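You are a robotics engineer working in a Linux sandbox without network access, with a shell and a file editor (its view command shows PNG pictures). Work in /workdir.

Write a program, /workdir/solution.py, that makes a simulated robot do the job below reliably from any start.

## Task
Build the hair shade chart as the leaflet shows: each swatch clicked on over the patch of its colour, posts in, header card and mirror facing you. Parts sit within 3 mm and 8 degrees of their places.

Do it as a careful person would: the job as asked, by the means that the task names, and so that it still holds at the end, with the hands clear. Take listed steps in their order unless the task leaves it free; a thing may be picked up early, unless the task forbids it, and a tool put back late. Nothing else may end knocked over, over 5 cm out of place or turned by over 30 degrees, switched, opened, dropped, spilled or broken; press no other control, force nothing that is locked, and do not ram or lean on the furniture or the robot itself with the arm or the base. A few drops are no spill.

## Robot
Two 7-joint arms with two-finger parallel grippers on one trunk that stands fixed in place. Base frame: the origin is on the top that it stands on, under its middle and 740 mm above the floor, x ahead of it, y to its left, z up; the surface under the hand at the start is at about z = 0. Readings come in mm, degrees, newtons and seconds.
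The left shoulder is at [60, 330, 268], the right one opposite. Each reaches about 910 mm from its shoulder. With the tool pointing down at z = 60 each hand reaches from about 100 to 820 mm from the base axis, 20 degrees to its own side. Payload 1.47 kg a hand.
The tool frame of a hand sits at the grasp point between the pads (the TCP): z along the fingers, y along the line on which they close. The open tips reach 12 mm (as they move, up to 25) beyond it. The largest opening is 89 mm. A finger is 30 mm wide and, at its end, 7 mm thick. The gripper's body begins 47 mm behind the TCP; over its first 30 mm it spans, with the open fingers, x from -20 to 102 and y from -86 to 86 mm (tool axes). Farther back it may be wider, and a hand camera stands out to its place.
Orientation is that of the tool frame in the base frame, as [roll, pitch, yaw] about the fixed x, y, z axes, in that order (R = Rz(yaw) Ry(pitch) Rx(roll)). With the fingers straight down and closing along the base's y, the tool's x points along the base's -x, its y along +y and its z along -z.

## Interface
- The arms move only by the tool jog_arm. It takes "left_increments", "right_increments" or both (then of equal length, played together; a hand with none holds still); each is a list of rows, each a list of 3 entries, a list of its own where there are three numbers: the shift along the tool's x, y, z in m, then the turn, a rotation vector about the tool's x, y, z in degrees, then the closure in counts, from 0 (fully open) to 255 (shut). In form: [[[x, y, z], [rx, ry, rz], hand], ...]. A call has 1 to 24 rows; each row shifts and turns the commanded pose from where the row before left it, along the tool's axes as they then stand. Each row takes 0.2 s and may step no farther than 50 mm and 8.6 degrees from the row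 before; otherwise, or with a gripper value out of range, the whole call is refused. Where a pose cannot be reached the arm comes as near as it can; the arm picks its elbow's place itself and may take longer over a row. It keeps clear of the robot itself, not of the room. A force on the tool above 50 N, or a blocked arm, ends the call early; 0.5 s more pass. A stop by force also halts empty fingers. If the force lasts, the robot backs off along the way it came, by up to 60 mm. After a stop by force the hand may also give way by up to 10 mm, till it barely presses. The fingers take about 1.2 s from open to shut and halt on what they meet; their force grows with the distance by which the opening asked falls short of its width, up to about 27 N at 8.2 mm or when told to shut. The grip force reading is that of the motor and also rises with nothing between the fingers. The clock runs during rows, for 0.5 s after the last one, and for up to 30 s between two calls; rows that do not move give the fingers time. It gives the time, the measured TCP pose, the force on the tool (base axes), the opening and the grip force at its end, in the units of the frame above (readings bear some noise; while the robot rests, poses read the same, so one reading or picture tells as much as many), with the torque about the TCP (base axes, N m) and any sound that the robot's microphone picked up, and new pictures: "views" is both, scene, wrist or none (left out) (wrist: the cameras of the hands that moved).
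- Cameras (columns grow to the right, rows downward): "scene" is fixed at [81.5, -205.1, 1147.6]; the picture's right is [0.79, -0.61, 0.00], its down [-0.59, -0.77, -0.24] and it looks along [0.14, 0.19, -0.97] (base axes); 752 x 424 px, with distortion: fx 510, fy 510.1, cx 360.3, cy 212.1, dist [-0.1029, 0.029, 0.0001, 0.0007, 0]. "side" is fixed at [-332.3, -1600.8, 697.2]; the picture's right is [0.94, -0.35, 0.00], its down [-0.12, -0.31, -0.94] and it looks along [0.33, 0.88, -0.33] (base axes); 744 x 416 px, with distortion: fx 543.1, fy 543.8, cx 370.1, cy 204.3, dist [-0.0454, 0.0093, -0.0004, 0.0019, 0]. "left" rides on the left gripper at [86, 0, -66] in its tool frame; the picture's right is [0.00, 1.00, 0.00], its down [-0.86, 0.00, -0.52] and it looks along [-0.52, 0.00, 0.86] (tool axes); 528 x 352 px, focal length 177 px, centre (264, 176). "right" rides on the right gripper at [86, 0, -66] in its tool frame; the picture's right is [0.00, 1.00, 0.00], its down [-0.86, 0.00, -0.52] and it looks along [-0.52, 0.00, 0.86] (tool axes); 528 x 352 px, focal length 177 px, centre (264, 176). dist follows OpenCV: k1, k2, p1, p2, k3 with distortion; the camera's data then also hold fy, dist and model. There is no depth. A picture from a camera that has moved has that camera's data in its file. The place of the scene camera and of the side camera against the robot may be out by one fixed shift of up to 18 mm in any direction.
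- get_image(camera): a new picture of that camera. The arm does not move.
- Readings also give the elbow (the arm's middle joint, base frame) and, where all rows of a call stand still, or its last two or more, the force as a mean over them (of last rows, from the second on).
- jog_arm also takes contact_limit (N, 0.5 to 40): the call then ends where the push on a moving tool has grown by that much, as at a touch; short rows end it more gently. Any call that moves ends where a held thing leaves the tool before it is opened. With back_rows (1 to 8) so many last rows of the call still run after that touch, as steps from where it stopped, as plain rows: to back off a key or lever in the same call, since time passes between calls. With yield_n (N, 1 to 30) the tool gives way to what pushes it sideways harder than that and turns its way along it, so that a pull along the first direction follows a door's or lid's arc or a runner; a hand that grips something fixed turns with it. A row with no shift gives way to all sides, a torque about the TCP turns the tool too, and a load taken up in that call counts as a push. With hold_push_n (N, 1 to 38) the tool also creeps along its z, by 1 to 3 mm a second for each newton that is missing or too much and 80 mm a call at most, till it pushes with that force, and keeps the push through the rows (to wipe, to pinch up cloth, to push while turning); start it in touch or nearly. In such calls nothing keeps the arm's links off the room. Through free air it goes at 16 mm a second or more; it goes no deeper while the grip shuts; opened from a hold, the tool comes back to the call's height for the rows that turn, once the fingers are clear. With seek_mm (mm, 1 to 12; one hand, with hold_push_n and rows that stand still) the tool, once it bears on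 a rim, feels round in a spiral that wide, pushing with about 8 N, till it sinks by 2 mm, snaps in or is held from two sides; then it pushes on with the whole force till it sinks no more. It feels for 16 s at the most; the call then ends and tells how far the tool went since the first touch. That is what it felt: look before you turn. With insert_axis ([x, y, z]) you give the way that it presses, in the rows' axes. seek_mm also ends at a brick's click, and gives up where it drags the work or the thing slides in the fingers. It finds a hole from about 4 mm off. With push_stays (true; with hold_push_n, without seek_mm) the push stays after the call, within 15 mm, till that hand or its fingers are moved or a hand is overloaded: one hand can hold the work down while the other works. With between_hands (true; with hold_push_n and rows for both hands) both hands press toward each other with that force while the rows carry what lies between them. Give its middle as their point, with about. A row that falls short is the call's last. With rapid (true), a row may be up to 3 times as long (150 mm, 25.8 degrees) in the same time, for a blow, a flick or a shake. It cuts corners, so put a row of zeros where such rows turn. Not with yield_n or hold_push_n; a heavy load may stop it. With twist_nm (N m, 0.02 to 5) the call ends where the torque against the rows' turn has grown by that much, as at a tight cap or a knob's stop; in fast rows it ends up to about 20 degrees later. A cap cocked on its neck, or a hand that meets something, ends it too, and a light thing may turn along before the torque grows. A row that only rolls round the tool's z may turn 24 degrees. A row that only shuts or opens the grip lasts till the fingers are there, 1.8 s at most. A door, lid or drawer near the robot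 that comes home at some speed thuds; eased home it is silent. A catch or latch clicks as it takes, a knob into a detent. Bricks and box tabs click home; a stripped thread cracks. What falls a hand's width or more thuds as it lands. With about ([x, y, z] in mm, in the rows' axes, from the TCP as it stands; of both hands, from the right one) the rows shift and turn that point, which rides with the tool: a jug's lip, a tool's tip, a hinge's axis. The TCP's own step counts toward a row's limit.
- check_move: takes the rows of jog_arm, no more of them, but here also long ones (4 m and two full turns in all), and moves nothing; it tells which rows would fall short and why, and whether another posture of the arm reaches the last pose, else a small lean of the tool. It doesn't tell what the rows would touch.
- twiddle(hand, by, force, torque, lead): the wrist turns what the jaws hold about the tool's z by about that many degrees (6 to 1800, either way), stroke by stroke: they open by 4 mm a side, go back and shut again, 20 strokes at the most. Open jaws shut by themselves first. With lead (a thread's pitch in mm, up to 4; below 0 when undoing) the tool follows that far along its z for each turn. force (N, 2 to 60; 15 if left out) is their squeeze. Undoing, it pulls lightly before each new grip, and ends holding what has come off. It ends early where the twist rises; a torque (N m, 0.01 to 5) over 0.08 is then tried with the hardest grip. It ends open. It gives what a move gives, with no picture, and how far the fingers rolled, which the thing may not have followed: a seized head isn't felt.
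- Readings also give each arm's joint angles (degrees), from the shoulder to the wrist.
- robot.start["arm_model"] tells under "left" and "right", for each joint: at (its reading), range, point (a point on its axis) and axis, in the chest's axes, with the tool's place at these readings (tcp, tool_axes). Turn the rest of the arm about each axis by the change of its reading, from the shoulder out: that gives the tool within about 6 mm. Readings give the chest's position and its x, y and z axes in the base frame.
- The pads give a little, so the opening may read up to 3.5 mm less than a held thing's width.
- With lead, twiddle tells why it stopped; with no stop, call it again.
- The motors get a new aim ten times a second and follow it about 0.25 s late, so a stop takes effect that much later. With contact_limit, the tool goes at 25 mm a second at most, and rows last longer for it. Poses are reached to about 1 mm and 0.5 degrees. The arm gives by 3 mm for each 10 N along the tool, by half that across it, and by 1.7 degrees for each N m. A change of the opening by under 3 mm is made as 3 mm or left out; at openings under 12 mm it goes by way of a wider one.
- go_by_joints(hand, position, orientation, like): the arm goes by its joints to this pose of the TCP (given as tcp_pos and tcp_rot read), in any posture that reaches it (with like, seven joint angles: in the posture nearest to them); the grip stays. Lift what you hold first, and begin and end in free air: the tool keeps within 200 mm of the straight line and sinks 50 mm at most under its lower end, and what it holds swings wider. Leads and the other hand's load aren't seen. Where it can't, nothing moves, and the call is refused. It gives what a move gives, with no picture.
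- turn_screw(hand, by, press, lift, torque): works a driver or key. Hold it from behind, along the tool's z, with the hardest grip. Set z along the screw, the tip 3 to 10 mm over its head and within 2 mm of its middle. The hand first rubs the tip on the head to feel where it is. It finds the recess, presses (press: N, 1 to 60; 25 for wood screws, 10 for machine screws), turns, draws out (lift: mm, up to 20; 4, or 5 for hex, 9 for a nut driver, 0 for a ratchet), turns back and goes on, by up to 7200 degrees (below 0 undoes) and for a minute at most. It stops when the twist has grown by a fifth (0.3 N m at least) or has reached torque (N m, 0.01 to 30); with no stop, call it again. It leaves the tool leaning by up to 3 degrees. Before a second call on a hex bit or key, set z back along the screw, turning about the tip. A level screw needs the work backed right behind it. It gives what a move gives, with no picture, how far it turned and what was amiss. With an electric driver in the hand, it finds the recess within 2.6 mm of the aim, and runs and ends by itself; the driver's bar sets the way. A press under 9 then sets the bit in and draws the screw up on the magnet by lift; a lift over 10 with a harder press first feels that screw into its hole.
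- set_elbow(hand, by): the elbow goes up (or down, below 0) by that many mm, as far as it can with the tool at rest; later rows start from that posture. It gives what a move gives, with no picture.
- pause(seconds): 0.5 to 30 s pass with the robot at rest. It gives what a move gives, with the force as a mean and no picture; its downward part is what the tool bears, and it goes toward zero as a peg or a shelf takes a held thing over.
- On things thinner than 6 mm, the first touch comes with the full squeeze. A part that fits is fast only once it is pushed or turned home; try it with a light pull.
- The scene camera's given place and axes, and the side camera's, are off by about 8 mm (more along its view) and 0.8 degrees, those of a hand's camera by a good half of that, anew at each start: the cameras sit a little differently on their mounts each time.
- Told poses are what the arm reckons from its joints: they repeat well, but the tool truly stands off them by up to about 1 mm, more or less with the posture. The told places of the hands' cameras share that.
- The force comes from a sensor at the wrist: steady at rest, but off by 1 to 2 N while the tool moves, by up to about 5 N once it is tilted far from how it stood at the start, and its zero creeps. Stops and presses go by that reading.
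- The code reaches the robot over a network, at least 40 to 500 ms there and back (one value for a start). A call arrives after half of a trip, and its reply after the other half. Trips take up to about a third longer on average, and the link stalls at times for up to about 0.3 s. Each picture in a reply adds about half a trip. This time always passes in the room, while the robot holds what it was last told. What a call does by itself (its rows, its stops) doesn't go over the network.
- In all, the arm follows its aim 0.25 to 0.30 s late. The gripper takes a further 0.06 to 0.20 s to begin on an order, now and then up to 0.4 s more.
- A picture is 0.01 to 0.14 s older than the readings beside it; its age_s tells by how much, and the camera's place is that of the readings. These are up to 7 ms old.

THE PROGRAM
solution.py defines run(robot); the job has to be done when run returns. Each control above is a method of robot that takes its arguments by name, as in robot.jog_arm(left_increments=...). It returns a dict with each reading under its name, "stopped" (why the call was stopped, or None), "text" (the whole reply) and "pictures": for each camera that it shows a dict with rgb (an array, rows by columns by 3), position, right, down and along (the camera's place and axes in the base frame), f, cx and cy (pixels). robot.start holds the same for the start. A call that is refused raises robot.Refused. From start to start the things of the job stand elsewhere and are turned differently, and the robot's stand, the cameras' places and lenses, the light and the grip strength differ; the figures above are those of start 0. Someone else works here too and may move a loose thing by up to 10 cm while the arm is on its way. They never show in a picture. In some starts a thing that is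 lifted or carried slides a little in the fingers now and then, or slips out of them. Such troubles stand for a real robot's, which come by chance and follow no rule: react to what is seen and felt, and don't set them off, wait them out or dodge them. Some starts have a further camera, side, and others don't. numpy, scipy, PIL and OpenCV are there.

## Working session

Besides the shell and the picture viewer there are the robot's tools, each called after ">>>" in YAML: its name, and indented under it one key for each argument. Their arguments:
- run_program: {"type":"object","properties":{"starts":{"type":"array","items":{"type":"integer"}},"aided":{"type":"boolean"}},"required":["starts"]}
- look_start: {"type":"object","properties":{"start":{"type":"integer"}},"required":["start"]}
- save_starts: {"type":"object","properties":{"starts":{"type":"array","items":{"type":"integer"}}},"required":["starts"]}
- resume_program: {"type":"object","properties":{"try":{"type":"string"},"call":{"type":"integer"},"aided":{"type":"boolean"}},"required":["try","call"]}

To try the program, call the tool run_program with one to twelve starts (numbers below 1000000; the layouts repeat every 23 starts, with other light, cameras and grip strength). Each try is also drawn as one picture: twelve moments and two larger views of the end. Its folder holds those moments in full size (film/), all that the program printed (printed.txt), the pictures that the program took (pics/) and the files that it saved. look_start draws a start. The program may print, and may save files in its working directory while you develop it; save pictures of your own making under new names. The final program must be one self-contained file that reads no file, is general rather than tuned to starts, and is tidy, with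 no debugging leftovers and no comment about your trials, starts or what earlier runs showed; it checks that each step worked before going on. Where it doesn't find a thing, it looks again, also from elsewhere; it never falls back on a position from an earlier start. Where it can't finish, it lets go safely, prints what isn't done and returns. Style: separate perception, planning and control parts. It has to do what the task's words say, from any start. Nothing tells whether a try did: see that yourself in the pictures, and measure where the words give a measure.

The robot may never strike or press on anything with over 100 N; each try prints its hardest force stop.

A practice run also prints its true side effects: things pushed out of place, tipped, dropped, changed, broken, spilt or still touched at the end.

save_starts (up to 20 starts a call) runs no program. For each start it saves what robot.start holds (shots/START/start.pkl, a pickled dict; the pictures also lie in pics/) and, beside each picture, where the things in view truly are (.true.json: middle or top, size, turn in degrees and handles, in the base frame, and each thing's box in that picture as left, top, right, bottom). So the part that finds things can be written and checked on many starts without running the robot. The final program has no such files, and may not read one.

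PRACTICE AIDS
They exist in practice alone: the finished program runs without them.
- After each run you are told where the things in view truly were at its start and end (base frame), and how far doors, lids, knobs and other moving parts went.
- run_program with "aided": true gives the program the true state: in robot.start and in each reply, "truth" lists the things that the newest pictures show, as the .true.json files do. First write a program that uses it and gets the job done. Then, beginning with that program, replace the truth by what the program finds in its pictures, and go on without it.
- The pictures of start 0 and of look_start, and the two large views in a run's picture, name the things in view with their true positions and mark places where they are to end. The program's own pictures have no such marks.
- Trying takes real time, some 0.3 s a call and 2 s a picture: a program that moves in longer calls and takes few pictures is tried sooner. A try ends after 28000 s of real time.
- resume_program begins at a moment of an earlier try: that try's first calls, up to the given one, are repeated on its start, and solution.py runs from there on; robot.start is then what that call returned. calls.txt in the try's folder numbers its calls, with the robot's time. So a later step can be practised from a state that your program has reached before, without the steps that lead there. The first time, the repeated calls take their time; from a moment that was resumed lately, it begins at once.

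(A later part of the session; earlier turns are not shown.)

```bash
cd /workdir && cat dev/t_replay.py && cat dev/build.sh
```

```text
"""replay recorded tapes (forced-slip harness) on the current dev/lib.py; the calls must be the same"""
import sys,pickle,os,time,numpy as np
class Diverged(BaseException): pass
def flat(v):
    if isinstance(v,dict): return [x for k in sorted(v) for x in flat(v[k])]
    if isinstance(v,(list,tuple)): return [x for y in v for x in flat(y)]
    return [v]
class Player:
    class Refused(Exception): pass
    def __init__(s,path): s.start,s.tape=pickle.load(open(path,'rb')); s.n=0
    def __getattr__(s,name):
        def call(**k):
            if s.n>=len(s.tape): raise Diverged('beyond the end')
            want,args,reply=s.tape[s.n]; a,b=flat(k),flat(args)
            if want!=name or sorted(k)!=sorted(args) or len(a)!=len(b) or any(x!=y if isinstance(x,str) else abs(x-y)>2e-3 and abs(abs(x-y)-360)>2e-3 for x,y in zip(a,b)):
                raise Diverged(f'call {s.n}: {name} {str(k)[:200]} instead of {want} {str(args)[:200]}')
            s.n+=1
            if isinstance(reply,str): raise s.Refused(reply)
            return reply
        return call
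def one(run):
    os.makedirs(f'/tmp/replay/{run}',exist_ok=True); os.chdir(f'/tmp/replay/{run}')
    code=''.join(open('/workdir/dev/'+f).read() for f in ('lib.py','tail_log.py','tail_slip.py')).replace("pickle.dump(_PICS, open('pictures.pkl', 'wb'))","pass")
    import types; m=types.ModuleType('sol'); sys.modules['sol']=m; exec(compile(code,'sol','exec'),m.__dict__); m.cv2.setNumThreads(1)
    robot=Player(f'/workdir/runs/{run}/tape.pkl'); t=time.time()
    try: m.run(robot); out='same' if robot.n==len(robot.tape) else 'ENDED EARLY'
    except Diverged as e: out=f'DIVERGED {e}'
    return f'{run} {robot.n}/{len(robot.tape)} {out} {time.time()-t:.0f}s'
if __name__=='__main__':
    from multiprocessing import Pool
    with Pool(2,maxtasksperchild=1) as pool:
        for r in pool.imap(one,sys.argv[1:]): print(r,flush=True)
#!/bin/bash
# usage: dev/build.sh [tail.py]   -> dev/lib.py (library), solution.py (library [+ tail])
cd /workdir; cat src/[a-z]_*.py > dev/lib.py
if [ -n "$1" ]; then cat dev/lib.py "$1" > solution.py; else cp dev/lib.py solution.py; fi
```

```bash
cd /workdir && python3 - <<'E'
import glob,re
for f in glob.glob('src/*.py'):
    s=open(f).read()
    t=re.sub(r'(?m)^# ---- (.*?) -+$', lambda m: ('# ---- '+m.group(1)+' ').ljust(79,'-'), s)
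    if t!=s: open(f,'w').write(t); print(f)
E
dev/build.sh; grep -n "^# ---" solution.py
(OMP_NUM_THREADS=1 OPENBLAS_NUM_THREADS=1 nohup python3 dev/t_replay.py 046_start139 046_start144 046_start138 046_start159 046_start141 046_start160 > /tmp/replay_tidy.txt 2>&1 &)
sed -n 1,430p solution.py
```

```text
src/d_xfind.py
src/d_world.py
430:# ---- fitting a solid's edges ------------------------------------------------
514:# ---- searching the table ----------------------------------------------------
575:# ---- what is known ----------------------------------------------------------
676:# ---- finding the things -----------------------------------------------------
881:# ---- checking the things ----------------------------------------------------
1251:# ---- gripping and carrying parts --------------------------------------------
"""Assemble the hair shade chart with a two-armed robot.

The order is the leaflet's: back row of swatches, front row, the two posts, the
header card, the mirror.  The file has five parts: geometry, shapes, perception,
planning and control, with the job itself at the end.

Lengths are in mm and angles in degrees.  A pose is a 4 x 4 matrix.  The frames
of the board and of its parts have x to the right, y to the back and z up, with
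the origin on the underside.
"""
from contextlib import contextmanager, suppress
from copy import copy
from dataclasses import dataclass, replace
from functools import partial
from operator import itemgetter

import cv2
import numpy as np
from scipy.optimize import linear_sum_assignment
from scipy.sparse.csgraph import dijkstra
from scipy.spatial import ConvexHull
from scipy.spatial.distance import cdist
from scipy.spatial.transform import Rotation

# =============================================================================
# Geometry
# =============================================================================


def shift(x=0.0, y=0.0, z=0.0):
    pose = np.eye(4)
    pose[:3, 3] = x, y, z
    return pose


def twist(step):
    """The pose for a shift (first three) and a rotation vector (last three)."""
    pose = shift(*step[:3])
    pose[:3, :3] = cv2.Rodrigues(np.radians(np.array(step[3:], float)))[0]
    return pose


def untwist(pose):
    return np.r_[pose[:3, 3], Rotation.from_matrix(pose[:3, :3]).as_rotvec(degrees=True)]


def turn(x=0.0, y=0.0, z=0.0):
    return twist([0, 0, 0, x, y, z])


def flat(x, y, yaw):
    return twist([x, y, 0, 0, 0, yaw])


def inverse(pose):
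    back = np.eye(4)
    back[:3, :3] = pose[:3, :3].T
    back[:3, 3] = -pose[:3, :3].T @ pose[:3, 3]
    return back


def carry(pose, points):
    return np.asarray(points, float) @ pose[:3, :3].T + pose[:3, 3]


def heading(pose):
    return np.degrees(np.arctan2(pose[1, 0], pose[0, 0]))


def apart(first, second):
    """Distance and angle between two poses."""
    step = untwist(inverse(first) @ second)
    return np.linalg.norm(step[:3]), np.linalg.norm(step[3:])


def alike(first, second, distance, angle):
    return bool(np.less(apart(first, second), (distance, angle)).all())


def unit(vectors):
    return vectors / (np.linalg.norm(vectors, axis=-1, keepdims=True) + 1e-12)


def grid(*axes):
    """All combinations of the axes' values, one in each row."""
    return np.stack(np.meshgrid(*axes, indexing='ij'), -1).reshape(-1, len(axes)).astype(float)


def circle(radius, count):
    angles = np.linspace(0, 2 * np.pi, count, endpoint=False)
    return radius * np.c_[np.cos(angles), np.sin(angles)]


def block(xs, ys, zs):
    """Corners of a box; a single number stands for a size about zero."""
    return grid(*[(-side / 2, side / 2) if np.isscalar(side) else side for side in (xs, ys, zs)])


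class Piece:
    """A convex body.

    Its edges show in a picture as 'outline' (against the background only), as
    'creases' (wherever they face the camera), as 'top' (those of the upper
    face), as 'bottom' (those of the lower face, from below) or not at all (None).
    """

    def __init__(self, corners, shows='outline'):
        self.corners, self.shows = np.asarray(corners, float), shows
        self.low, self.high = self.corners.min(0), self.corners.max(0)
        hull = ConvexHull(self.corners)
        self.planes = hull.equations[np.unique(hull.equations.round(5) + 0.0, axis=0, return_index=True)[1]]
        self.edges = []
        for face, neighbours in enumerate(hull.neighbors):
            for opposite, other in enumerate(neighbours):
                normals = hull.equations[[face, other], :3]
                if face < other and normals[0] @ normals[1] < 0.9999:
                    self.edges.append((self.corners[np.delete(hull.simplices[face], opposite)], normals))

    def entry(self, origin, rays):
        """How far along each ray it enters the piece; infinite for a miss."""
        slope = rays @ self.planes[:, :3].T
        reach = -(self.planes[:, :3] @ origin + self.planes[:, 3]) / np.where(slope == 0, 1e-12, slope)
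        enters = np.where(slope < 0, reach, 0).max(-1)
        leaves = np.where(slope >= 0, reach, np.inf).min(-1)
        return np.where(enters < leaves, enters, np.inf)

    def gap(self, points):
        """The distance of points from the piece: exact for a box, else a lower bound."""
        by_faces = (points @ self.planes[:, :3].T + self.planes[:, 3]).max(-1)
        by_box = np.linalg.norm(points - points.clip(self.low, self.high), axis=-1)
        return np.where(by_faces > 0, np.maximum(by_faces, by_box), by_faces)


class Solid:
    """A rigid shape made of convex pieces, with sample points in its body and along its edges."""

    def __init__(self, *pieces, spacing=2.0):
        self.pieces = pieces
        self.corners = np.concatenate([piece.corners for piece in pieces])
        self.low, self.high = self.corners.min(0), self.corners.max(0)
        self.middle = (self.low + self.high) / 2
        self.radius = np.linalg.norm(self.corners - self.middle, axis=1).max()
        inside = grid(*np.linspace(self.low, self.high, 11)[1:-1].T)
        self.body, samples = inside[self.gap(inside) < 0], []
        for piece in pieces:
            for (start, end), normals in piece.edges if piece.shows else ():
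                length = np.linalg.norm(end - start)
                if piece.shows == 'bottom':
                    normals = normals[normals[:, 2] < -0.99].repeat(2, 0)
                if length < 2 or not len(normals) or (piece.shows == 'top' and normals[:, 2].max() < 0.99):
                    continue
                count = max(1, int(length / spacing) - 1)
                for share in np.arange(1, count + 1) / (count + 1):
                    samples.append(np.r_[start + share * (end - start), (end - start) / length,
                                         normals.ravel(), piece.shows == 'outline'])
        self.samples = np.array(samples).reshape(-1, 13)

    def entry(self, origin, rays):
        return np.min([piece.entry(origin, rays) for piece in self.pieces], 0)

    def gap(self, points):
        return np.min([piece.gap(points) for piece in self.pieces], 0)

    def seen_edges(self, eye):
        """Points and directions of the edges that show from a place in the solid's frame."""
        points, along = self.samples[:, :3], self.samples[:, 3:6]
        first, second, outline = self.samples[:, 6:9], self.samples[:, 9:12], self.samples[:, 12] > 0
        sight = unit(eye - points)
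        front = np.stack([(first * sight).sum(1), (second * sight).sum(1)])
        shown = (front.max(0) > 0.05) & (~outline | (front.min(0) < 0))
        points, along, outline = points[shown], along[shown], outline[shown]
        beside = points + np.where(outline, 1.0, 0.2)[:, None] * unit(first + second)[shown]
        depth = self.entry(eye, beside - eye)
        free = np.where(outline, np.isinf(depth), depth > 0.995)
        return points[free], along[free]


# =============================================================================
# Shapes
# =============================================================================

BOARD_TOP = 18.0
SOCKET_FLOOR = 6.0
PEG_HEIGHT = 8.0
PEGS = [(x, y) for y in (38, -54) for x in (-100, -46, 8, 62)]  # back row first, left to right
PATCHES = [(x, y - 30) for x, y in PEGS]
POST_SOCKETS = [(-112, 100), (112, 100)]
MIRROR_SOCKET = (113.3, -27)
POST_HEIGHT = 104.0
GROOVE_FLOOR = 35.5
CARD_SEAT = shift(0, POST_SOCKETS[0][1], SOCKET_FLOOR + GROOVE_FLOOR)  # on the board
CARD_SLOT = shift(z=4)  # in the rack
DISC = shift(0, 9.7, 67) @ turn(x=-28)  # the mirror's disc in the mirror's frame


def mark(centre, width, depth, level):
    """A rectangle drawn on a level face."""
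    return Piece(block(width, depth, (level - 1, level + 0.05)) + [*centre, 0], 'top')


def hair():
    sections = ((-13, 8, 4), (-30, 11.5, 6), (-43, 10, 5), (-58, 5.5, 3))
    return Piece([(x * wide, y, 8 + z * high) for y, wide, high in sections for x, z in circle(1, 8)], None)


def disc():
    return Piece(carry(DISC, [(x, y, z) for y in (-3, 3) for x, z in circle(29, 36)]))


SWATCH = Solid(Piece(block(26, 26, (0, 18)), 'creases'), mark((0, 0), 21.6, 21.6, 18),
               Piece(block(26, (-62, -13), (0, 3)), 'top'), hair(),
               Piece(block(26, (-62, -13), (0, 1)), 'bottom'), Piece(block(8.4, 14.4, (-0.05, 1)), 'bottom'))
FOOT = Piece(block(29.6, 29.6, (0, 12)), 'creases')
POST = Solid(FOOT, Piece(block(20, (-8, -3), (10, POST_HEIGHT))),
             Piece(block(20, (3, 8), (10, POST_HEIGHT))), Piece(block(6, 7, (10, POST_HEIGHT)), None))
MIRROR = Solid(FOOT, Piece(block(14, 9, (10, 45))), disc())
CARD = Solid(Piece(block(216, 5, (0, 85)), 'creases'), spacing=4)
RACK = Solid(Piece(block(232, 28, (0, 16))), Piece(block(276, 24, (0, 2))), spacing=4)
LEAFLET = Solid(Piece([(x, y, z) for x in (-210, 210) for y, z in ((0, 5.5), (150, 265), (3, 0), (153, 262))]),
                Piece([(x, y, z) for x in (-210, 210) for y, z in ((10, 0), (150, 250), (193, 0))], None), spacing=8)
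SLAB, EARS = Piece(block(276, 250, (0, BOARD_TOP)), 'top'), Piece(block(320, 24, (0, 3)), None)
BOARD = Solid(SLAB, EARS, *[mark(patch, 42, 22, BOARD_TOP) for patch in PATCHES],
              *[mark(socket, 33, 33, BOARD_TOP) for socket in POST_SOCKETS + [MIRROR_SOCKET]],
              *[Piece(block(8, 14, (BOARD_TOP, BOARD_TOP + PEG_HEIGHT)) + [*peg, 0], None) for peg in PEGS],
              spacing=4)
PART_COUNTS = {SWATCH: len(PEGS), POST: len(POST_SOCKETS), MIRROR: 1}

# The right arm stretched upright, from its foot: link, two ends and radius of each capsule.
ARM_CAPSULES = (
    (0, (0, 0, 0), (0, 0, 0), 64), (0, (-70, 0, 20), (-70, 0, 20), 25), (0, (0, 0, 50), (0, 0, 210), 50),
    (1, (0, -5, 268), (0, -5, 268), 52),
    (2, (0, 72, 268), (0, 60, 340), 50), (2, (0, 35, 380), (0, 0, 430), 50),
    (3, (15, 0, 470), (52, 30, 561), 52),
    (4, (52, -15, 561), (52, -60, 561), 55), (4, (0, -55, 630), (-25, 0, 700), 46),
    (5, (-25, 0, 750), (-25, -50, 850), 42), (5, (-25, -50, 903), (-25, -50, 903), 42),
    (6, (-25, 10, 903), (-105, 0, 900), 45), (6, (-101, 0, 945), (-101, 0, 980), 42))
# Spheres (x, y, z, radius) about an arm's foot that the robot keeps its hands away from.
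ARM_BASE = [(13, 0, z, 64) for z in (0, 35, 52, 69, 86)] + [(10, 0, z, 55) for z in (110, 140, 170, 200)]
# The camera mast between the arms: foot, bracket, pole and head.
MAST_CAPSULES = (((0, 0, 15), (0, 0, 15), 48), ((-110, 0, 85), (25, 0, 80), 33),
                 ((-20, 0, 120), (-165, 0, 700), 30), ((-140, 0, 760), (-150, 0, 880), 80))


def beads(start, end, radius):
    """Spheres (x, y, z, radius) that fill a capsule."""
    count = int(np.ceil(np.linalg.norm(np.subtract(end, start)) / max(radius, 6))) + 1
    return np.c_[np.linspace(start, end, count), np.full(count, radius)]


def finger_tip(opening):
    """How far the fingers reach beyond the TCP."""
    return np.interp(opening, (0, 16, 26, 37, 54, 72, 89), (24.5, 25.5, 25.4, 24.7, 22.5, 18.4, 12.7))


def hand_spheres(opening):
    """Spheres (x, y, z, radius) that fill the hand, in the tool frame."""
    tip, half, knuckle = finger_tip(opening), opening / 2, 52 + 0.26 * opening
    side = [beads((-15, y, tip - 1), (15, y, tip - 1), 1) for y in (half + 1, half + 6)]
    side += [beads((x, half + 3.5, tip - 6), (x, half + 3.5, tip - 14), 3.5) for x in (-12.5, 0, 12.5)]
    side += [beads((x, half + 5.5, tip - 22), (x, half + 5.5, tip - 44), 5.5) for x in (-10.5, 10.5)]
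    side += [beads((0, half + 14, tip - 46), (0, knuckle, tip - 77), 12),
             beads((0, knuckle - 6, tip - 90), (0, 40, -100), 12),
             np.array([(0, 30, -69, 24), (0, 22, -105, 32)])]
    side = np.concatenate(side)
    palm = [(0, 0, -69, 24), (0, 0, -140, 44), (-42, 0, -99, 26)]
    camera = [(93, 0, -78, 26), (72, 0, -100, 16), (50, 0, -118, 16)]
    return np.concatenate([side, side * [1, -1, 1, 1], palm, camera])


def hand_pieces(opening):
    """Corners of the convex pieces of the hand that its own camera sees, in the tool frame."""
    tip, half, knuckle = finger_tip(opening), opening / 2, 52 + 0.26 * opening
    side = [block(32, (half, half + 7), (tip - 17, tip)), block(32, (half, half + 12), (tip - 50, tip - 17)),
            np.r_[block(28, (half + 2, half + 24), (tip - 50, tip - 38)), block(28, (14, knuckle + 14), (-70, -58))]]
    return side + [corners * [1, -1, 1] for corners in side] + [block(50, 112, (-80, -45))]


# =============================================================================
# Perception
# =============================================================================

LOOK_AXES = np.array([(1 / 3, 1, 0), (1 / 3, -1, -1), (1 / 3, 0, 1)], np.float32)


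def look_of(rgb):
    """Lightness and two tints (red and blue against green), all as logarithms."""
    return np.log(np.asarray(rgb, np.float32) + 8) @ LOOK_AXES


def blur(image, width):
    """A wide Gaussian blur, done on a smaller copy."""
    small = cv2.resize(image, None, fx=0.25, fy=0.25, interpolation=cv2.INTER_AREA)
    return cv2.resize(cv2.GaussianBlur(small, (0, 0), width / 4), image.shape[1::-1])


def grow(mask, pixels):
    """A mask made wider, or narrower for a negative number."""
    kernel = cv2.getStructuringElement(cv2.MORPH_ELLIPSE, (2 * abs(pixels) + 1,) * 2)
    return (cv2.dilate if pixels > 0 else cv2.erode)(mask.astype(np.uint8), kernel) > 0


def blocked(eye, rays, spheres):
    """Which of the unit rays from an eye meet one of the spheres that lie around it."""
    spheres = spheres[np.linalg.norm(spheres[:, :3] - eye, axis=1) > spheres[:, 3]]
    offsets = spheres[:, :3] - eye
    return (rays @ offsets.T > np.sqrt((offsets ** 2).sum(1) - spheres[:, 3] ** 2)).any(-1)


class Picture:
    """A picture with its camera, and with the parts of the robot that were in its way."""

    def __init__(self, shot, side, spheres, hand, error):
        self.side, self.spheres, self.hand = side, spheres, hand
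        self.lens = np.array([(shot['f'], 0, shot['cx'] - 0.5), (0, shot.get('fy', shot['f']), shot['cy'] - 0.5),
                              (0, 0, 1)])
        self.rgb = np.asarray(shot['rgb'], np.float32)
        if 'dist' in shot:
            self.rgb = cv2.undistort(self.rgb, self.lens, np.array(shot['dist'], float))
        self.size = np.array(self.rgb.shape[1::-1])
        self.look = look_of(cv2.GaussianBlur(self.rgb, (0, 0), 0.7))
        self.told = shift(*shot['position'])
        self.told[:3, :3] = Rotation.from_matrix(np.c_[shot['right'], shot['down'], shot['along']]).as_matrix()
        self.mount(error)

    def mount(self, error):
        """Correct the told place of the camera, and mask the robot."""
        self.pose = self.told @ error
        coarse = blocked(self.eye, unit(self.rays(4)), self.spheres).astype(np.uint8)
        self.hidden = grow(cv2.resize(coarse, tuple(self.size)), 4) | grow(self.cover(self.hand), 2)
        self.tell_table()

    @property
    def eye(self):
        return self.pose[:3, 3]

    def rays(self, stride):
        """The lines of sight of every so many pixels, in the base frame."""
        columns, rows = [np.arange((stride - 1) / 2, size, stride) for size in self.size]
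        pixels = np.dstack([*np.meshgrid(columns, rows), np.ones((len(rows), len(columns)))])
        return pixels @ (self.pose[:3, :3] @ np.linalg.inv(self.lens)).T

    def ground(self, stride):
        """Where those lines meet the table's plane."""
        rays = self.rays(stride)
        return self.eye[:2] - self.eye[2] * rays[..., :2] / np.minimum(rays[..., 2:], -1e-3)

    def pixels(self, seen):
        """Pixels of points that are given in the camera's frame."""
        return seen @ self.lens[:2].T / np.maximum(seen[..., 2:], 1.0)

    def project(self, points):
        return self.pixels(carry(inverse(self.pose), points))

    def sample(self, image, pixels, outside=0.0, method=cv2.INTER_LINEAR):
        """Values of an image at an array (rows, columns, 2) of pixels."""
        return cv2.remap(image, pixels.astype(np.float32), None, method, borderValue=[outside] * 3)

    def shows(self, pixels, cover=False):
        """Which pixels lie inside the picture, hidden neither by the robot nor by a mask."""
        inside = ((pixels > 3) & (pixels < self.size - 4)).all(-1)
        column, row = np.moveaxis(pixels.clip(0, self.size - 1).round().astype(int), -1, 0)
        return inside & ~(self.hidden | cover)[row, column]

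    def cover(self, pieces):
        """The mask of convex pieces that are given by their corners."""
        mask = np.zeros(self.rgb.shape[:2], np.uint8)
        for corners in pieces:
            seen = carry(inverse(self.pose), corners)
            front, behind = seen[seen[:, 2] > 10], seen[seen[:, 2] <= 10]
            if len(front):
                cuts = [near + (front - near) * (10 - near[2]) / (front[:, 2:] - near[2]) for near in behind]
                outline = cv2.convexHull((self.pixels(np.concatenate([front, *cuts])) * 8).astype(np.int32))
                cv2.fillConvexPoly(mask, outline, 1, shift=3)
        return mask > 0

    def silhouette(self, solid, pose):
        return self.cover([carry(pose, piece.corners) for piece in solid.pieces])

    def stand_out(self, bare, region, below, above):
        """Give each pixel a number from 0 (like a surface, of which some bare pixels are known) to 1 (something else).

        The surface's look is followed through shade and glare over a region.  A
        pixel's look may fall below it or rise above it by so much.
        """
        usual = np.median(self.look[bare], 0)
        for _ in range(3):
            weight = bare.astype(np.float32)
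            surface = (blur(self.look * weight[..., None], 16) + 0.05 * usual) / (blur(weight, 16)[..., None] + 0.05)
            off = self.look - surface
            distance = np.linalg.norm(off / np.where(off > 0, above, below), axis=-1).astype(np.float32)
            bare = grow(cv2.GaussianBlur(distance, (0, 0), 1.5) < 1.0, -1) & region
        return (distance - 1.1).clip(0, 1)

    def tell_table(self):
        """Find the table, the least red of the large surfaces, and how foreign to it each pixel is."""
        smooth = cv2.GaussianBlur(self.look, (0, 0), 2)
        lit = ~self.hidden & grow(smooth[..., 0] > np.median(smooth[..., 0][~self.hidden]) - 0.9, -3)
        bare = grow(lit & (smooth[..., 1] < np.percentile(smooth[..., 1][lit], 3) + 0.04), -1)
        bare = bare if bare.any() else lit
        self.table = np.median(smooth[bare], 0)
        self.foreign = self.stand_out(bare, ~self.hidden, (0.6, 0.09, 0.08), (0.25, 0.045, 0.08))

    def likeness(self, colour):
        """How much each pixel looks like a colour that is given against the table's, from 0 to 1."""
        tolerance = np.array([0.7, 0.1, 0.1]) + np.multiply([0, 0.3, 0.3], np.linalg.norm(colour[1:]))
        return np.exp(-(((self.look - self.table - colour) / tolerance) ** 2).sum(-1)).astype(np.float32)

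    def unexplained(self, things):
        """How foreign each pixel is to the table or to the board's top, and where known things account for that."""
        pieces = [(thing, piece, carry(thing.pose, piece.corners)) for thing in things for piece in thing.solid.pieces]
        covered = grow(self.cover([corners for _, _, corners in pieces]), 2)
        top = self.cover([carry(thing.pose, SLAB.corners[1::2]) for thing, piece, _ in pieces if piece is SLAB])
        marked = self.cover([corners for _, piece, corners in pieces if piece not in (SLAB, EARS)])
        region = grow(top, -2) & ~grow(marked, 2) & ~self.hidden
        if region.sum() < 200:
            return self.foreign, covered
        bare = region & (np.abs(self.look - np.median(self.look[region], 0)) < (0.4, 0.06, 0.06)).all(-1)
        on_board = self.stand_out(bare, region, (0.6, 0.02, 0.06), (0.2, 0.06, 0.025))
        return np.where(grow(top, -2), on_board, self.foreign), covered & ~region

    def table_points(self):
        """Places on the largest stretches of bare table."""
        bare = grow((self.foreign < 0.2) & ~self.hidden, -4)
        count, labels, stats, _ = cv2.connectedComponentsWithStats(bare.astype(np.uint8))
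        areas = stats[:, cv2.CC_STAT_AREA] * (np.arange(count) > 0)
        ground = self.ground(1)[(areas > max(1500, 0.2 * areas.max()))[labels]]
        return ground[np.linalg.norm(ground - self.eye[:2], axis=1) < 1.6 * self.eye[2]]


# ---- fitting a solid's edges ------------------------------------------------
```

```bash
cd /workdir && sed -n 430,925p solution.py
```

```text
# ---- fitting a solid's edges ------------------------------------------------

def find_edges(picture, seen, along, reach):
    """For edge points in a camera's frame: their normals, how far along these an edge lies, and its strength."""
    pixels = picture.pixels(seen)
    tangents = unit(picture.pixels(seen + 0.5 * along) - pixels)
    normals = tangents[:, ::-1] * [-1, 1]
    steps = np.arange(-reach - 1, reach + 1.01, 0.25)
    across = pixels[:, None] + steps[:, None] * normals[:, None]
    profiles = sum(picture.sample(picture.rgb, across + aside * tangents[:, None], method=cv2.INTER_CUBIC)
                   for aside in (-0.8, 0, 0.8)) / 3
    slopes, steps = np.linalg.norm(profiles[:, 6:] - profiles[:, :-6], axis=2), steps[4:-4]
    before, middle, after = slopes[:, :-2], slopes[:, 1:-1], slopes[:, 2:]
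    peaks = np.where((middle > before) & (middle >= after), middle, 0)
    best = np.arange(len(seen)), (np.sqrt(peaks) * np.exp(-0.7 * (steps / reach) ** 2)).argmax(1)
    between = (before - after)[best] / np.minimum((before - 2 * middle + after)[best], -1e-6)
    return normals, steps[best[1]] + between.clip(-1, 1) / 8, peaks[best]


def edge_errors(solid, picture, cover, placing, numbers, free, reach):
    """For the edges that show: how they move with the free numbers, how far off they are, and how strong."""
    pose = placing(numbers, picture)
    points, along = solid.seen_edges(inverse(pose)[:3, 3])
    shown = picture.shows(picture.pixels(carry(pose, points)), cover)
    if not shown.any():
        return np.zeros((0, len(free))), [], []
    points, seen = points[shown], carry(pose, points[shown])
    normals, miss, strength = find_edges(picture, seen, along[shown] @ pose[:3, :3].T, reach)
    nudged = [carry(placing(numbers + 0.01 * nudge, picture), points) for nudge in np.eye(len(numbers))[free]]
    return ((picture.pixels(np.array(nudged)) - picture.pixels(seen)) * normals).sum(-1).T / 0.01, miss, strength


def fit_edges(solid, pictures, placing, spread, reaches, others=(), restarts=0):
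    """Fit some numbers so that a solid's edges lie on those in the pictures.

    placing(numbers, picture) is the solid's pose in the picture's camera frame,
    spread tells how far each number may be from zero, and reaches how many pixels
    away edges are sought in each round.  Edges under the other things are left
    out.  Gives the numbers and the share of the edges that were met.
    """
    spread, chance = np.asarray(spread, float), np.random.default_rng(0)
    free = np.flatnonzero(spread)
    stiffness = spread[free] ** -2.0
    in_front = [carry(thing.pose, piece.corners) for thing in others for piece in thing.solid.pieces]
    covers = [grow(picture.cover(in_front), 3) for picture in pictures]

    def settle(numbers):
        for reach in reaches:
            errors = [edge_errors(solid, picture, cover, placing, numbers, free, reach)
                      for picture, cover in zip(pictures, covers)]
            if sum(len(miss) for _, miss, _ in errors) < 12:
                return numbers, 0.0
            effect, miss, strength = map(np.concatenate, zip(*errors))
            step, clear = np.zeros(len(free)), strength > 9
            for _ in range(6):
                weights = clear / (1 + ((miss - effect @ step) / max(0.4, reach / 4)) ** 2)
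                step = np.linalg.solve(effect.T @ (effect * weights[:, None]) + np.diag(stiffness),
                                       effect.T @ (weights * miss) - stiffness * numbers[free])
            numbers[free] += step
        return numbers, (clear & (np.abs(miss - effect @ step) < 0.8)).mean()

    best = settle(np.zeros(len(spread)))
    for _ in range(restarts):
        if best[1] < 0.88:
            best = max(best, settle(chance.normal(best[0] * chance.uniform(0.5, 1), spread)), key=itemgetter(1))
    return best


SLIDING = (8, 8, 0, 0, 0, 8)  # how a thing on a level face may be off: x, y, z and turns about them
ROUGH, FINE = (5, 4, 3, 2, 1.5, 1.5), (2.5, 2, 1.5, 1.5)


def refine(solid, pose, pictures, spread=SLIDING, reaches=ROUGH, frame=None, others=(), restarts=0):
    """A better pose, moved within a frame (else about the solid's middle), and the share of edges met."""
    frame = shift(*carry(pose, solid.middle)) if frame is None else frame
    within = inverse(frame) @ pose

    def placing(numbers, picture):
        return inverse(picture.pose) @ frame @ twist(numbers) @ within

    found, met = fit_edges(solid, pictures, placing, spread, reaches, others, restarts)
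    return frame @ twist(found) @ within, met


# ---- searching the table ----------------------------------------------------

class Area:
    """The table, or the part of it around a place, with what the pictures say about the space above it.

    Lines of sight that meet a known thing or miss the table say nothing.
    """

    def __init__(self, world, pictures, known, cell, around=None, colour=None):
        outline = world.outline if around is None else around[:2] + [[-220], [220]]
        self.cell, self.layers, self.views = cell, {}, []
        self.places = np.dstack(np.meshgrid(*[np.arange(values.min(), values.max(), cell) for values in outline.T]))
        for picture in pictures:
            ground = picture.ground(4)
            steep = np.linalg.norm(ground - picture.eye[:2], axis=-1) < 2 * picture.eye[2]
            useful = cv2.resize((steep & (world.inside(ground) > 8)).astype(np.uint8), tuple(picture.size)) > 0
            foreign, covered = picture.unexplained(known) if colour is None else (picture.likeness(colour), False)
            foreign = cv2.GaussianBlur(foreign, (0, 0), 0.8)
            useful &= ~picture.hidden & ~(covered & (foreign > 0.1))
            self.views.append((picture, np.dstack([foreign, useful]).astype(np.float32)))

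    def at(self, points):
        """How foreign the pictures look at an array of points: on average, and at the least."""
        total, count, least = np.zeros((3, *points.shape[:2]), np.float32)
        least += 2
        for picture, image in self.views:
            foreign, useful = np.moveaxis(picture.sample(image, picture.project(points)), -1, 0)
            useful = useful > 0.9
            total, count = total + foreign * useful, count + useful
            least = np.where(useful, np.minimum(least, foreign), least)
        return (total + 0.03) / (count + 0.1), np.where(count > 0, least, 0.3)

    def layer(self, height):
        if height not in self.layers:
            self.layers[height] = self.at(np.dstack([self.places, np.full(self.places.shape[:2], height)]))
        return self.layers[height]

    def search(self, solid, heights, yaws, count, rest=np.eye(4)):
        """The likeliest poses of a solid that rests on the table: filled inside, bare around."""
        half = int((solid.radius + 6 * self.cell) / self.cell)
        patch = grid(*[np.arange(-half, half + 1) * self.cell] * 2)[:, ::-1]
        rest = shift(*-carry(rest, solid.middle)[:2]) @ rest
        scores = np.zeros((len(yaws), *self.places.shape[:2]), np.float32)
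        for height in heights:
            mean, least = self.layer(height)
            gaps = solid.gap(carry(inverse(rest), np.c_[patch, np.full(len(patch), height)]))
            gaps = gaps.reshape(2 * half + 1, -1).astype(np.float32) / self.cell
            for score, yaw in zip(scores, yaws):
                spin = cv2.getRotationMatrix2D((half, half), -yaw, 1)
                turned = cv2.warpAffine(gaps, spin, gaps.shape, borderValue=99)
                inside, around = (turned < 0.2).astype(np.float32), ((turned > 1) & (turned < 4)).astype(np.float32)
                score += cv2.filter2D(mean, -1, inside / inside.sum(), borderType=cv2.BORDER_CONSTANT) / len(heights)
                score -= cv2.filter2D(least, -1, around / around.sum(), borderType=cv2.BORDER_REPLICATE) / len(heights)
        found = []
        for _ in range(count):
            turn_index, row, column = np.unravel_index(scores.argmax(), scores.shape)
            found.append((scores[turn_index, row, column], flat(*self.places[row, column], yaws[turn_index]) @ rest))
            scores[:, np.linalg.norm(self.places - self.places[row, column], axis=-1) < max(22, solid.radius / 2)] = -1
        return found


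# ---- what is known ----------------------------------------------------------

@dataclass(eq=False)
class Thing:
    """Something on the table, with what is known of it."""
    name: str
    solid: Solid
    pose: np.ndarray
    colour: np.ndarray = None
    seen: np.ndarray = None  # the pose in which a search last found it
    fitted: bool = False  # whether it sits in its place on the board
    clicked: bool = False  # whether it was heard to snap on

    @property
    def corners(self):
        return carry(self.pose, self.solid.corners)

    @property
    def fallen(self):
        """Whether it does anything but stand upright on the table."""
        return self.pose[2, 2] < 0.9999 or abs(self.pose[2, 3]) > 1

    def gap(self, points):
        return self.solid.gap(carry(inverse(self.pose), points))

    def hides(self, eye, points):
        """Which points lie behind the thing."""
        return self.solid.entry(carry(inverse(self.pose), eye), (points - eye) @ self.pose[:3, :3]) < 0.95


class World:
    """What is known of the table and of the things on it."""

    TALLEST = 290.0  # nothing on the table reaches higher

    def __init__(self):
        self.things, self.board, self.leaflet, self.rack = [], None, None, None
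        self.floor = self.TALLEST  # the arms keep above this until the things are found
        self.outline = np.zeros((0, 2))
        self.table_sides = self.walls = None

    def besides(self, *things):
        return [thing for thing in self.things if thing not in things]

    @property
    def large(self):
        return [thing for thing in self.things if thing.solid.high[2] > 40 and thing.solid.radius > 70]

    def hides(self, eye, points):
        """Which points lie behind a large thing."""
        return np.any([thing.hides(eye, points) for thing in self.large] + [np.zeros(len(points))], 0)

    def before(self, part, pictures):
        """The things, other than the board, that hide some of a part."""
        return [thing for thing in self.besides(part, self.board)
                if any(thing.hides(picture.eye, part.corners).any() for picture in pictures)]

    def occupied(self, points):
        """Which points lie inside the table or inside a thing."""
        return np.min([points[:, 2], *[thing.gap(points) for thing in self.things]], 0) < -1.5

    def missed_in(self, pictures):
        """The loose parts in whose places a picture shows bare table."""
        def gone(part, picture):
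            inner = grow(picture.silhouette(part.solid, part.pose), -1) & ~picture.hidden
            return inner.sum() > 60 and picture.foreign[inner].mean() < 0.3

        return [part for part in self.things
                if part.solid in PART_COUNTS and not part.fitted and any(gone(part, picture) for picture in pictures)]

    def widen(self, picture):
        """Add the bare table that a picture shows.  Walls may stand anywhere beyond it, except behind the robot."""
        points = np.r_[self.outline, picture.table_points(), block((-30, 150), 700, (0,))[:, :2]]
        self.outline = cv2.approxPolyDP(cv2.convexHull(points.astype(np.float32)), 4, True)[:, 0].astype(float)
        self.table_sides = ConvexHull(self.outline).equations
        self.walls = ConvexHull(np.r_[self.outline, [(-450, -560), (-450, 560)]]).equations

    def inside(self, places):
        """How far places lie inside the table's edge."""
        return -(places[..., :2] @ self.table_sides[:, :2].T + self.table_sides[:, 2]).max(-1)

    def room(self, places, level, part):
        """The free distance around places, to the table's edge and to all but a part that rises above a level."""
        points = np.c_[places[:, :2], np.full(len(places), level + 6)]
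        return np.min([self.inside(points)] + [piece.gap(carry(inverse(thing.pose), points))
                                               for thing in self.besides(part) for piece in thing.solid.pieces
                                               if carry(thing.pose, piece.corners)[:, 2].max() > level + 2], 0)

    def gap(self, points, ignore=()):
        """The distance of an array of points from the walls and the things; far things are left out."""
        shape, points = points.shape[:-1], points.reshape(-1, 3)
        gaps = -(points[:, :2] @ self.walls[:, :2].T + self.walls[:, 2]).max(1)
        low = np.flatnonzero(points[:, 2] < self.TALLEST + 90)
        for thing in self.besides(*ignore):
            local = carry(inverse(thing.pose), points[low])
            near = ((local > thing.solid.low - 90) & (local < thing.solid.high + 90)).all(1)
            if near.any():
                gaps[low[near]] = np.minimum(gaps[low[near]], thing.solid.gap(local[near]))
        return gaps.reshape(shape)


# ---- finding the things -----------------------------------------------------

# For each kind of part: its name, the heights at which it is sought, and the turns that leave its outline much alike.
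KINDS = {SWATCH: ('swatch', (8,), (0, 180)), POST: ('post', (30, 60, 90), (0, 45, 90, 135)),
         MIRROR: ('mirror', (6, 55, 70, 85), (0, 180))}
# How a part may come to lie, each time with its length along y.
LYING = {SWATCH: (np.eye(4), turn(y=90), turn(y=-90), turn(x=13) @ turn(y=180)),
         POST: (turn(x=94), turn(x=93) @ turn(z=90)),
         MIRROR: (turn(x=-83), turn(z=180) @ turn(x=118))}
# Patches of spots that have a part's colour; those of a swatch are its label and its hair.
PAINTED = {SWATCH: (grid(np.linspace(-9, 9, 7), (-9, -6, 6, 9), [18]),
                    grid((-4, 0, 4), np.linspace(-44, -22, 6), [12])),
           POST: (grid([0], (-4, 4), range(10, 100, 10)),),
           MIRROR: (grid((-3, 3), [0], range(6, 40, 6)),)}
# What shows of a part that is in its place, and the share of those edges that has to be met.
SEATED = {SWATCH: (SWATCH, 0.45), POST: (Solid(*POST.pieces[1:]), 0.47), MIRROR: (Solid(*MIRROR.pieces[1:]), 0.45),
          CARD: (CARD, 0.77)}
PATCH_SPOTS = grid((-18, -15, 15, 18), np.linspace(-8, 8, 5), [BOARD_TOP])
SCRIPT_SPOTS = grid(range(-58, 59, 2), [-2.5], range(51, 68, 2))  # where the card has its red script
MARGIN_SPOTS = grid([*range(-97, -76, 2), *range(77, 98, 2)], [-2.5], range(51, 68, 2))


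def best_turn(solid, pose, pictures, turns, *settings, **options):
    """Refine a pose from several turns about the solid's middle; gives the best pose and its share of edges met."""
    middle = shift(*carry(pose, solid.middle))
    guesses = [middle @ turn(z=yaw) @ inverse(middle) @ pose for yaw in turns]
    return max((refine(solid, guess, pictures, *settings, **options) for guess in guesses), key=itemgetter(1))


def calibrate(board, pictures):
    """The mounting error of one hand's camera, the board's pose as it sees it, and the share of edges met."""
    def placing(numbers, picture):
        return inverse(picture.told @ twist(numbers[:6])) @ board @ flat(*numbers[6:])

    found, met = fit_edges(BOARD, pictures, placing, (4, 4, 4, 0.5, 0.5, 0.5, 8, 8, 3), (8, 6, *ROUGH))
    return twist(found[:6]), board @ flat(*found[6:]), met


def find_board(world, pictures):
    """The board's rough pose; None if it does not show."""
    pose = Area(world, pictures, [], 8).search(BOARD, [10], range(0, 180, 5), 1)[0][1]
    own = max(([picture for picture in pictures if picture.side == side] for side in ('left', 'right')), key=len)
    poses = [refine(BOARD, pose @ turn(z=yaw), pictures, reaches=(8, 6, 4, 3))[0] for yaw in (0, 180)]
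    _, pose, met = max((calibrate(pose, own) for pose in poses), key=itemgetter(2))
    return pose if met > 0.7 else None


def find_large(world, pictures, solid):
    """The pose of the leaflet or of the rack; None if it does not show."""
    heights = (20, 100) if solid is LEAFLET else (8,)
    pose = Area(world, pictures, world.things, 6).search(solid, heights, range(0, 360, 5), 1)[0][1]
    spread, reaches = (20, 20, 0, 0, 0, 8), (10, 8, 6, *ROUGH)
    pose, met = best_turn(solid, pose, pictures, (0, 180), spread, reaches, others=world.things)
    return pose if met > 0.5 else None


def print_evidence(card, pictures):
    """Above zero if the face of the card that is at the front in a pose shows print, below if it is blank.

    The script is darker and redder than the margins beside it.
    """
    contrasts = []
    for picture in pictures:
        patches = [picture.project(carry(card, spots)) for spots in (SCRIPT_SPOTS, MARGIN_SPOTS)]
        facing = unit(carry(inverse(card), picture.eye) - CARD.middle)[1] < -0.25
        if facing and all(picture.shows(pixels).mean() > 0.45 for pixels in patches):
            script, margins = (picture.sample(picture.look, pixels[picture.shows(pixels)][None])[0]
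                               for pixels in patches)
            contrasts.append((script.mean(0) - np.median(margins, 0)) @ (-1, 2, 0))
    return np.median(contrasts) - 0.16 if contrasts else 0.0


def print_in_front(card, pictures):
    """The card's pose, turned round if need be so that the print is in front; None if neither face shows."""
    evidence = print_evidence(card, pictures) - print_evidence(card @ turn(z=180), pictures)
    return card @ turn(z=180 * (evidence < 0)) if abs(evidence) > 0.05 else None


def find_racked_card(world, pictures):
    """The pose of the card if it stands or leans in its rack; else None."""
    slot = world.rack.pose @ CARD_SLOT
    pose, met = max((refine(CARD, slot @ shift(y=aside) @ turn(x=lean), pictures, (4, 2, 0, 4, 0, 1), frame=slot)
                     for aside, lean in grid((-2, 2), (-6, -3, 0, 3, 6))), key=itemgetter(1))
    return print_in_front(pose, pictures) if met > 0.5 else None


def find_dropped_card(world, pictures):
    """The pose of the card if it stands in the posts' grooves, tipped or not, or leans on the posts; else None."""
    seat, chance = world.board.pose @ CARD_SEAT, np.random.default_rng(0)
    floor = world.board.pose @ shift(*CARD_SEAT[:2, 3], BOARD_TOP)
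    guesses = [seat] + [floor @ resting(CARD, turn(y=tip)) for tip in (-23, -15, -7, 7, 15, 23)]
    guesses += [floor @ shift(y=side * 13) @ resting(CARD, turn(x=side * lean))
                for side, lean in grid((-1, 1), (0, 12, 25))]

    def fitted(guess):
        return refine(CARD, guess, pictures, (8, 5, 8, 6, 6, 4), (8, 6, *ROUGH[1:]), seat @ shift(*CARD.middle))

    fits = [fitted(guess @ shift(along)) for guess in guesses for along in (-10, 0, 10)]
    for _ in range(20):
        fits.append(fitted(max(fits, key=itemgetter(1))[0] @ twist(chance.normal(0, (5, 3, 5, 3, 3, 1)))))
    pose, met = max(fits, key=itemgetter(1))
    posts = [thing for thing in world.things if thing.solid is POST]
    if refine(CARD, seat, pictures, (2, 2, 2, 1, 1, 2), ROUGH[1:], seat, posts)[1] > max(met - 0.15, 0.6):
        pose = seat
    elif met < 0.7:
        return None
    return pose if any(print_evidence(pose, [picture]) > 0 for picture in pictures) else None


def find_parts(world, pictures):
    """The loose parts that stand upright on the table."""
    area, candidates, found = Area(world, pictures, world.things, 3), [], []
    for solid, count in PART_COUNTS.items():
        name, heights, turns = KINDS[solid]
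        for score, pose in area.search(solid, heights, range(0, 45 if solid is POST else 360, 15), count + 3):
            pose, met = best_turn(solid, pose, pictures, turns, (6, 6, 0, 0, 0, 15), ROUGH[2:], others=world.things)
            candidates.append((score + 2 * met, Thing(name, solid, pose)))
    for merit, part in sorted(candidates, key=itemgetter(0), reverse=True):
        free = all((other.gap(carry(part.pose, part.solid.body)) < 1).mean() < 0.05 for other in found + world.things)
        if merit > 1.75 and free and sum(other.solid is part.solid for other in found) < PART_COUNTS[part.solid]:
            found.append(part)
    return found


def find_clutter(world, pictures):
    """Boxes, a little taller than a post, around whatever else stands on the table."""
    area = Area(world, pictures, world.things, 4)
    mean, least = area.layer(10)
    count, labels = cv2.connectedComponents(grow(grow((mean > 0.6) & (least > 0.4), -3), 3).astype(np.uint8))
    outlines = [cv2.convexHull(area.places[labels == label].astype(np.float32))[:, 0] for label in range(1, count)]
    boxes = [Piece([(x, y, z) for x, y in outline for z in (0, POST_HEIGHT + 2)], None) for outline in outlines]
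    return [Thing('clutter', Solid(box), np.eye(4)) for box in boxes]


def colour_at(points, pictures):
    """The usual look of a patch of points, against that of the table."""
    looks = []
    for picture in sorted(pictures, key=lambda picture: np.linalg.norm(picture.eye - points[0])):
        pixels = picture.project(points)
        if picture.shows(pixels).all():
            looks.append(np.median(picture.sample(picture.look, pixels[None])[0], 0) - picture.table)
    return np.median(looks[:7], 0) if looks else np.zeros(3)


def colour_of(solid, pose, pictures):
    return np.mean([colour_at(carry(pose, spots), pictures) for spots in PAINTED[solid]], 0)


def pair_colours(first, second):
    """For each of the first colours, the number of its match among the second."""
    first, second = [(colours - np.mean(colours, 0)) / np.std(colours, 0) * [0.6, 1, 1] for colours in (first, second)]
    return linear_sum_assignment(cdist(first, second, 'sqeuclidean'))[1]


def resting(solid, tilt):
    """The pose of a tilted solid that touches the table, with its middle over the origin."""
    return shift(*-carry(tilt, solid.middle)[:2], -carry(tilt, solid.corners)[:, 2].min()) @ tilt


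def guess_poses(solid, area, tinted):
    """Poses in which a part may stand or lie, on the table, on the board or on other parts."""
    _, heights, turns = KINDS[solid]
    lying, poses = [resting(solid, tilt) for tilt in LYING[solid]], []
    for where, level in ((area, 0), (area, BOARD_TOP), (tinted, BOARD_TOP), (tinted, BOARD_TOP + 14)):
        for _, pose in where.search(solid, [level + 11], range(0, 360, 10), 3, shift(z=level) @ lying[0]):
            poses += [pose @ inverse(lying[0]) @ turn(z=yaw) @ rest for rest in lying for yaw in (0, 180)]
        for _, pose in where.search(solid, np.add(heights, level), range(0, 360, 15), 1, shift(z=level)):
            poses += [pose @ turn(z=yaw) for yaw in turns]
    return poses


def find_stray(world, pictures, part, around):
    """The likeliest pose of a part that was moved or has fallen, and the share of its edges met.

    Edges that are those of another thing count for nothing.
    """
    solid, chance = part.solid, np.random.default_rng(len(pictures))
    area, tinted = Area(world, pictures, world.things, 3, around), Area(world, pictures, [], 3, around, part.colour)
    middle = shift(*solid.middle)

    def judged(guess):
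        pose, met = refine(solid, guess, pictures, (6, 6, 5, 8, 8, 12), ROUGH[1:], others=world.large)
        points = carry(pose, solid.body)
        filled = area.at(points[None])[0].mean()
        paint = tinted.at(carry(pose, np.concatenate(PAINTED[solid]))[None])[0].mean()
        paint = paint if pose[2, 2] > -0.8 else 0.3 - paint  # upside down, the colour is hidden
        taken = world.occupied(points).mean()
        met *= taken < 0.4
        return 2 * met + filled + 0.5 * paint - 3 * taken, pose, met

    def improved(fit, tries):
        for _ in range(tries):
            nudge = middle @ twist(chance.normal(0, (4, 4, 4, 12, 12, 12))) @ inverse(middle)
            fit = max(fit, judged(fit[1] @ nudge), key=itemgetter(0))
        return fit

    fits = [judged(guess) for guess in [part.pose, part.seen, *guess_poses(solid, area, tinted)] if guess is not None]
    for kept, tries in ((10, 4), (5, 8), (2, 20)):
        fits = [improved(fit, tries) for fit in sorted(fits, key=itemgetter(0))[-kept:]]
    _, pose, met = max(fits, key=itemgetter(0))
    if pose[2, 2] > 0.996 and abs(pose[2, 3]) < 3:
        pose = refine(solid, flat(*pose[:2, 3], heading(pose)), pictures, reaches=FINE, others=world.large)[0]
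    return pose, met


# ---- checking the things ----------------------------------------------------

def in_view(thing, picture):
    """The pixels that show a thing, well clear of the robot."""
    return picture.silhouette(thing.solid, thing.pose) & ~grow(picture.hidden, 12)


def sameness(thing, before, now):
    """How well the fine detail on a thing agrees in two pictures of a fixed camera; 0.5 if too little of it shows."""
    region = in_view(thing, before) & in_view(thing, now)
    details = [(picture.look - cv2.GaussianBlur(picture.look, (0, 0), 3))[region, 0].clip(-0.1, 0.1)
               for picture in (before, now)]
    return np.corrcoef(details)[0, 1] if region.sum() > 1000 else 0.5


def register(world, picture, *held):
    """Correct the place of a picture's camera by the board in it; gives the correction."""
    board, others = world.board.pose, [*world.besides(world.board), *held]
    seen, _ = refine(BOARD, board, [picture], (1.5, 1.5, 0.3, 0.1, 0.1, 0.3), ROUGH[2:], board, others)
    correction = board @ inverse(seen)
    picture.pose = correction @ picture.pose
    return correction


def fit_in_hand(solid, pose, tool, pictures):
    """The pose of a held part and the share of edges met.  Only two cameras can tell how it has slid."""
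    pads = tool @ shift(z=15)
    if len(pictures) == 1:
        return refine(solid, pose, pictures, (1, 0.5, 0.1, 0.1, 0.1, 0.5), ROUGH[2:], pads)
    spread = (4, 1, 4, 5, 5, 4) if solid is MIRROR else (4, 0.5, 4, 0.5, 5, 1)  # a round rim can roll between the pads
    return refine(solid, pose, pictures, spread, ROUGH, pads, restarts=25)


def sits(world, part, pictures):
    """Whether registered pictures show a part where it was put.  One alone cannot tell its height."""
    (showing, needed), spread = SEATED[part.solid], (2, 2, 2 if len(pictures) > 1 else 0.2, 1, 1, 2)
    pose, met = refine(showing, part.pose, pictures, spread, ROUGH[1:], part.pose, world.before(part, pictures))
    reversed_card = part.solid is CARD and print_evidence(pose, pictures) < print_evidence(pose @ turn(z=180), pictures)
    return met > needed and alike(pose, part.pose, 5, 8) and not reversed_card


# =============================================================================
# Planning
# =============================================================================
```

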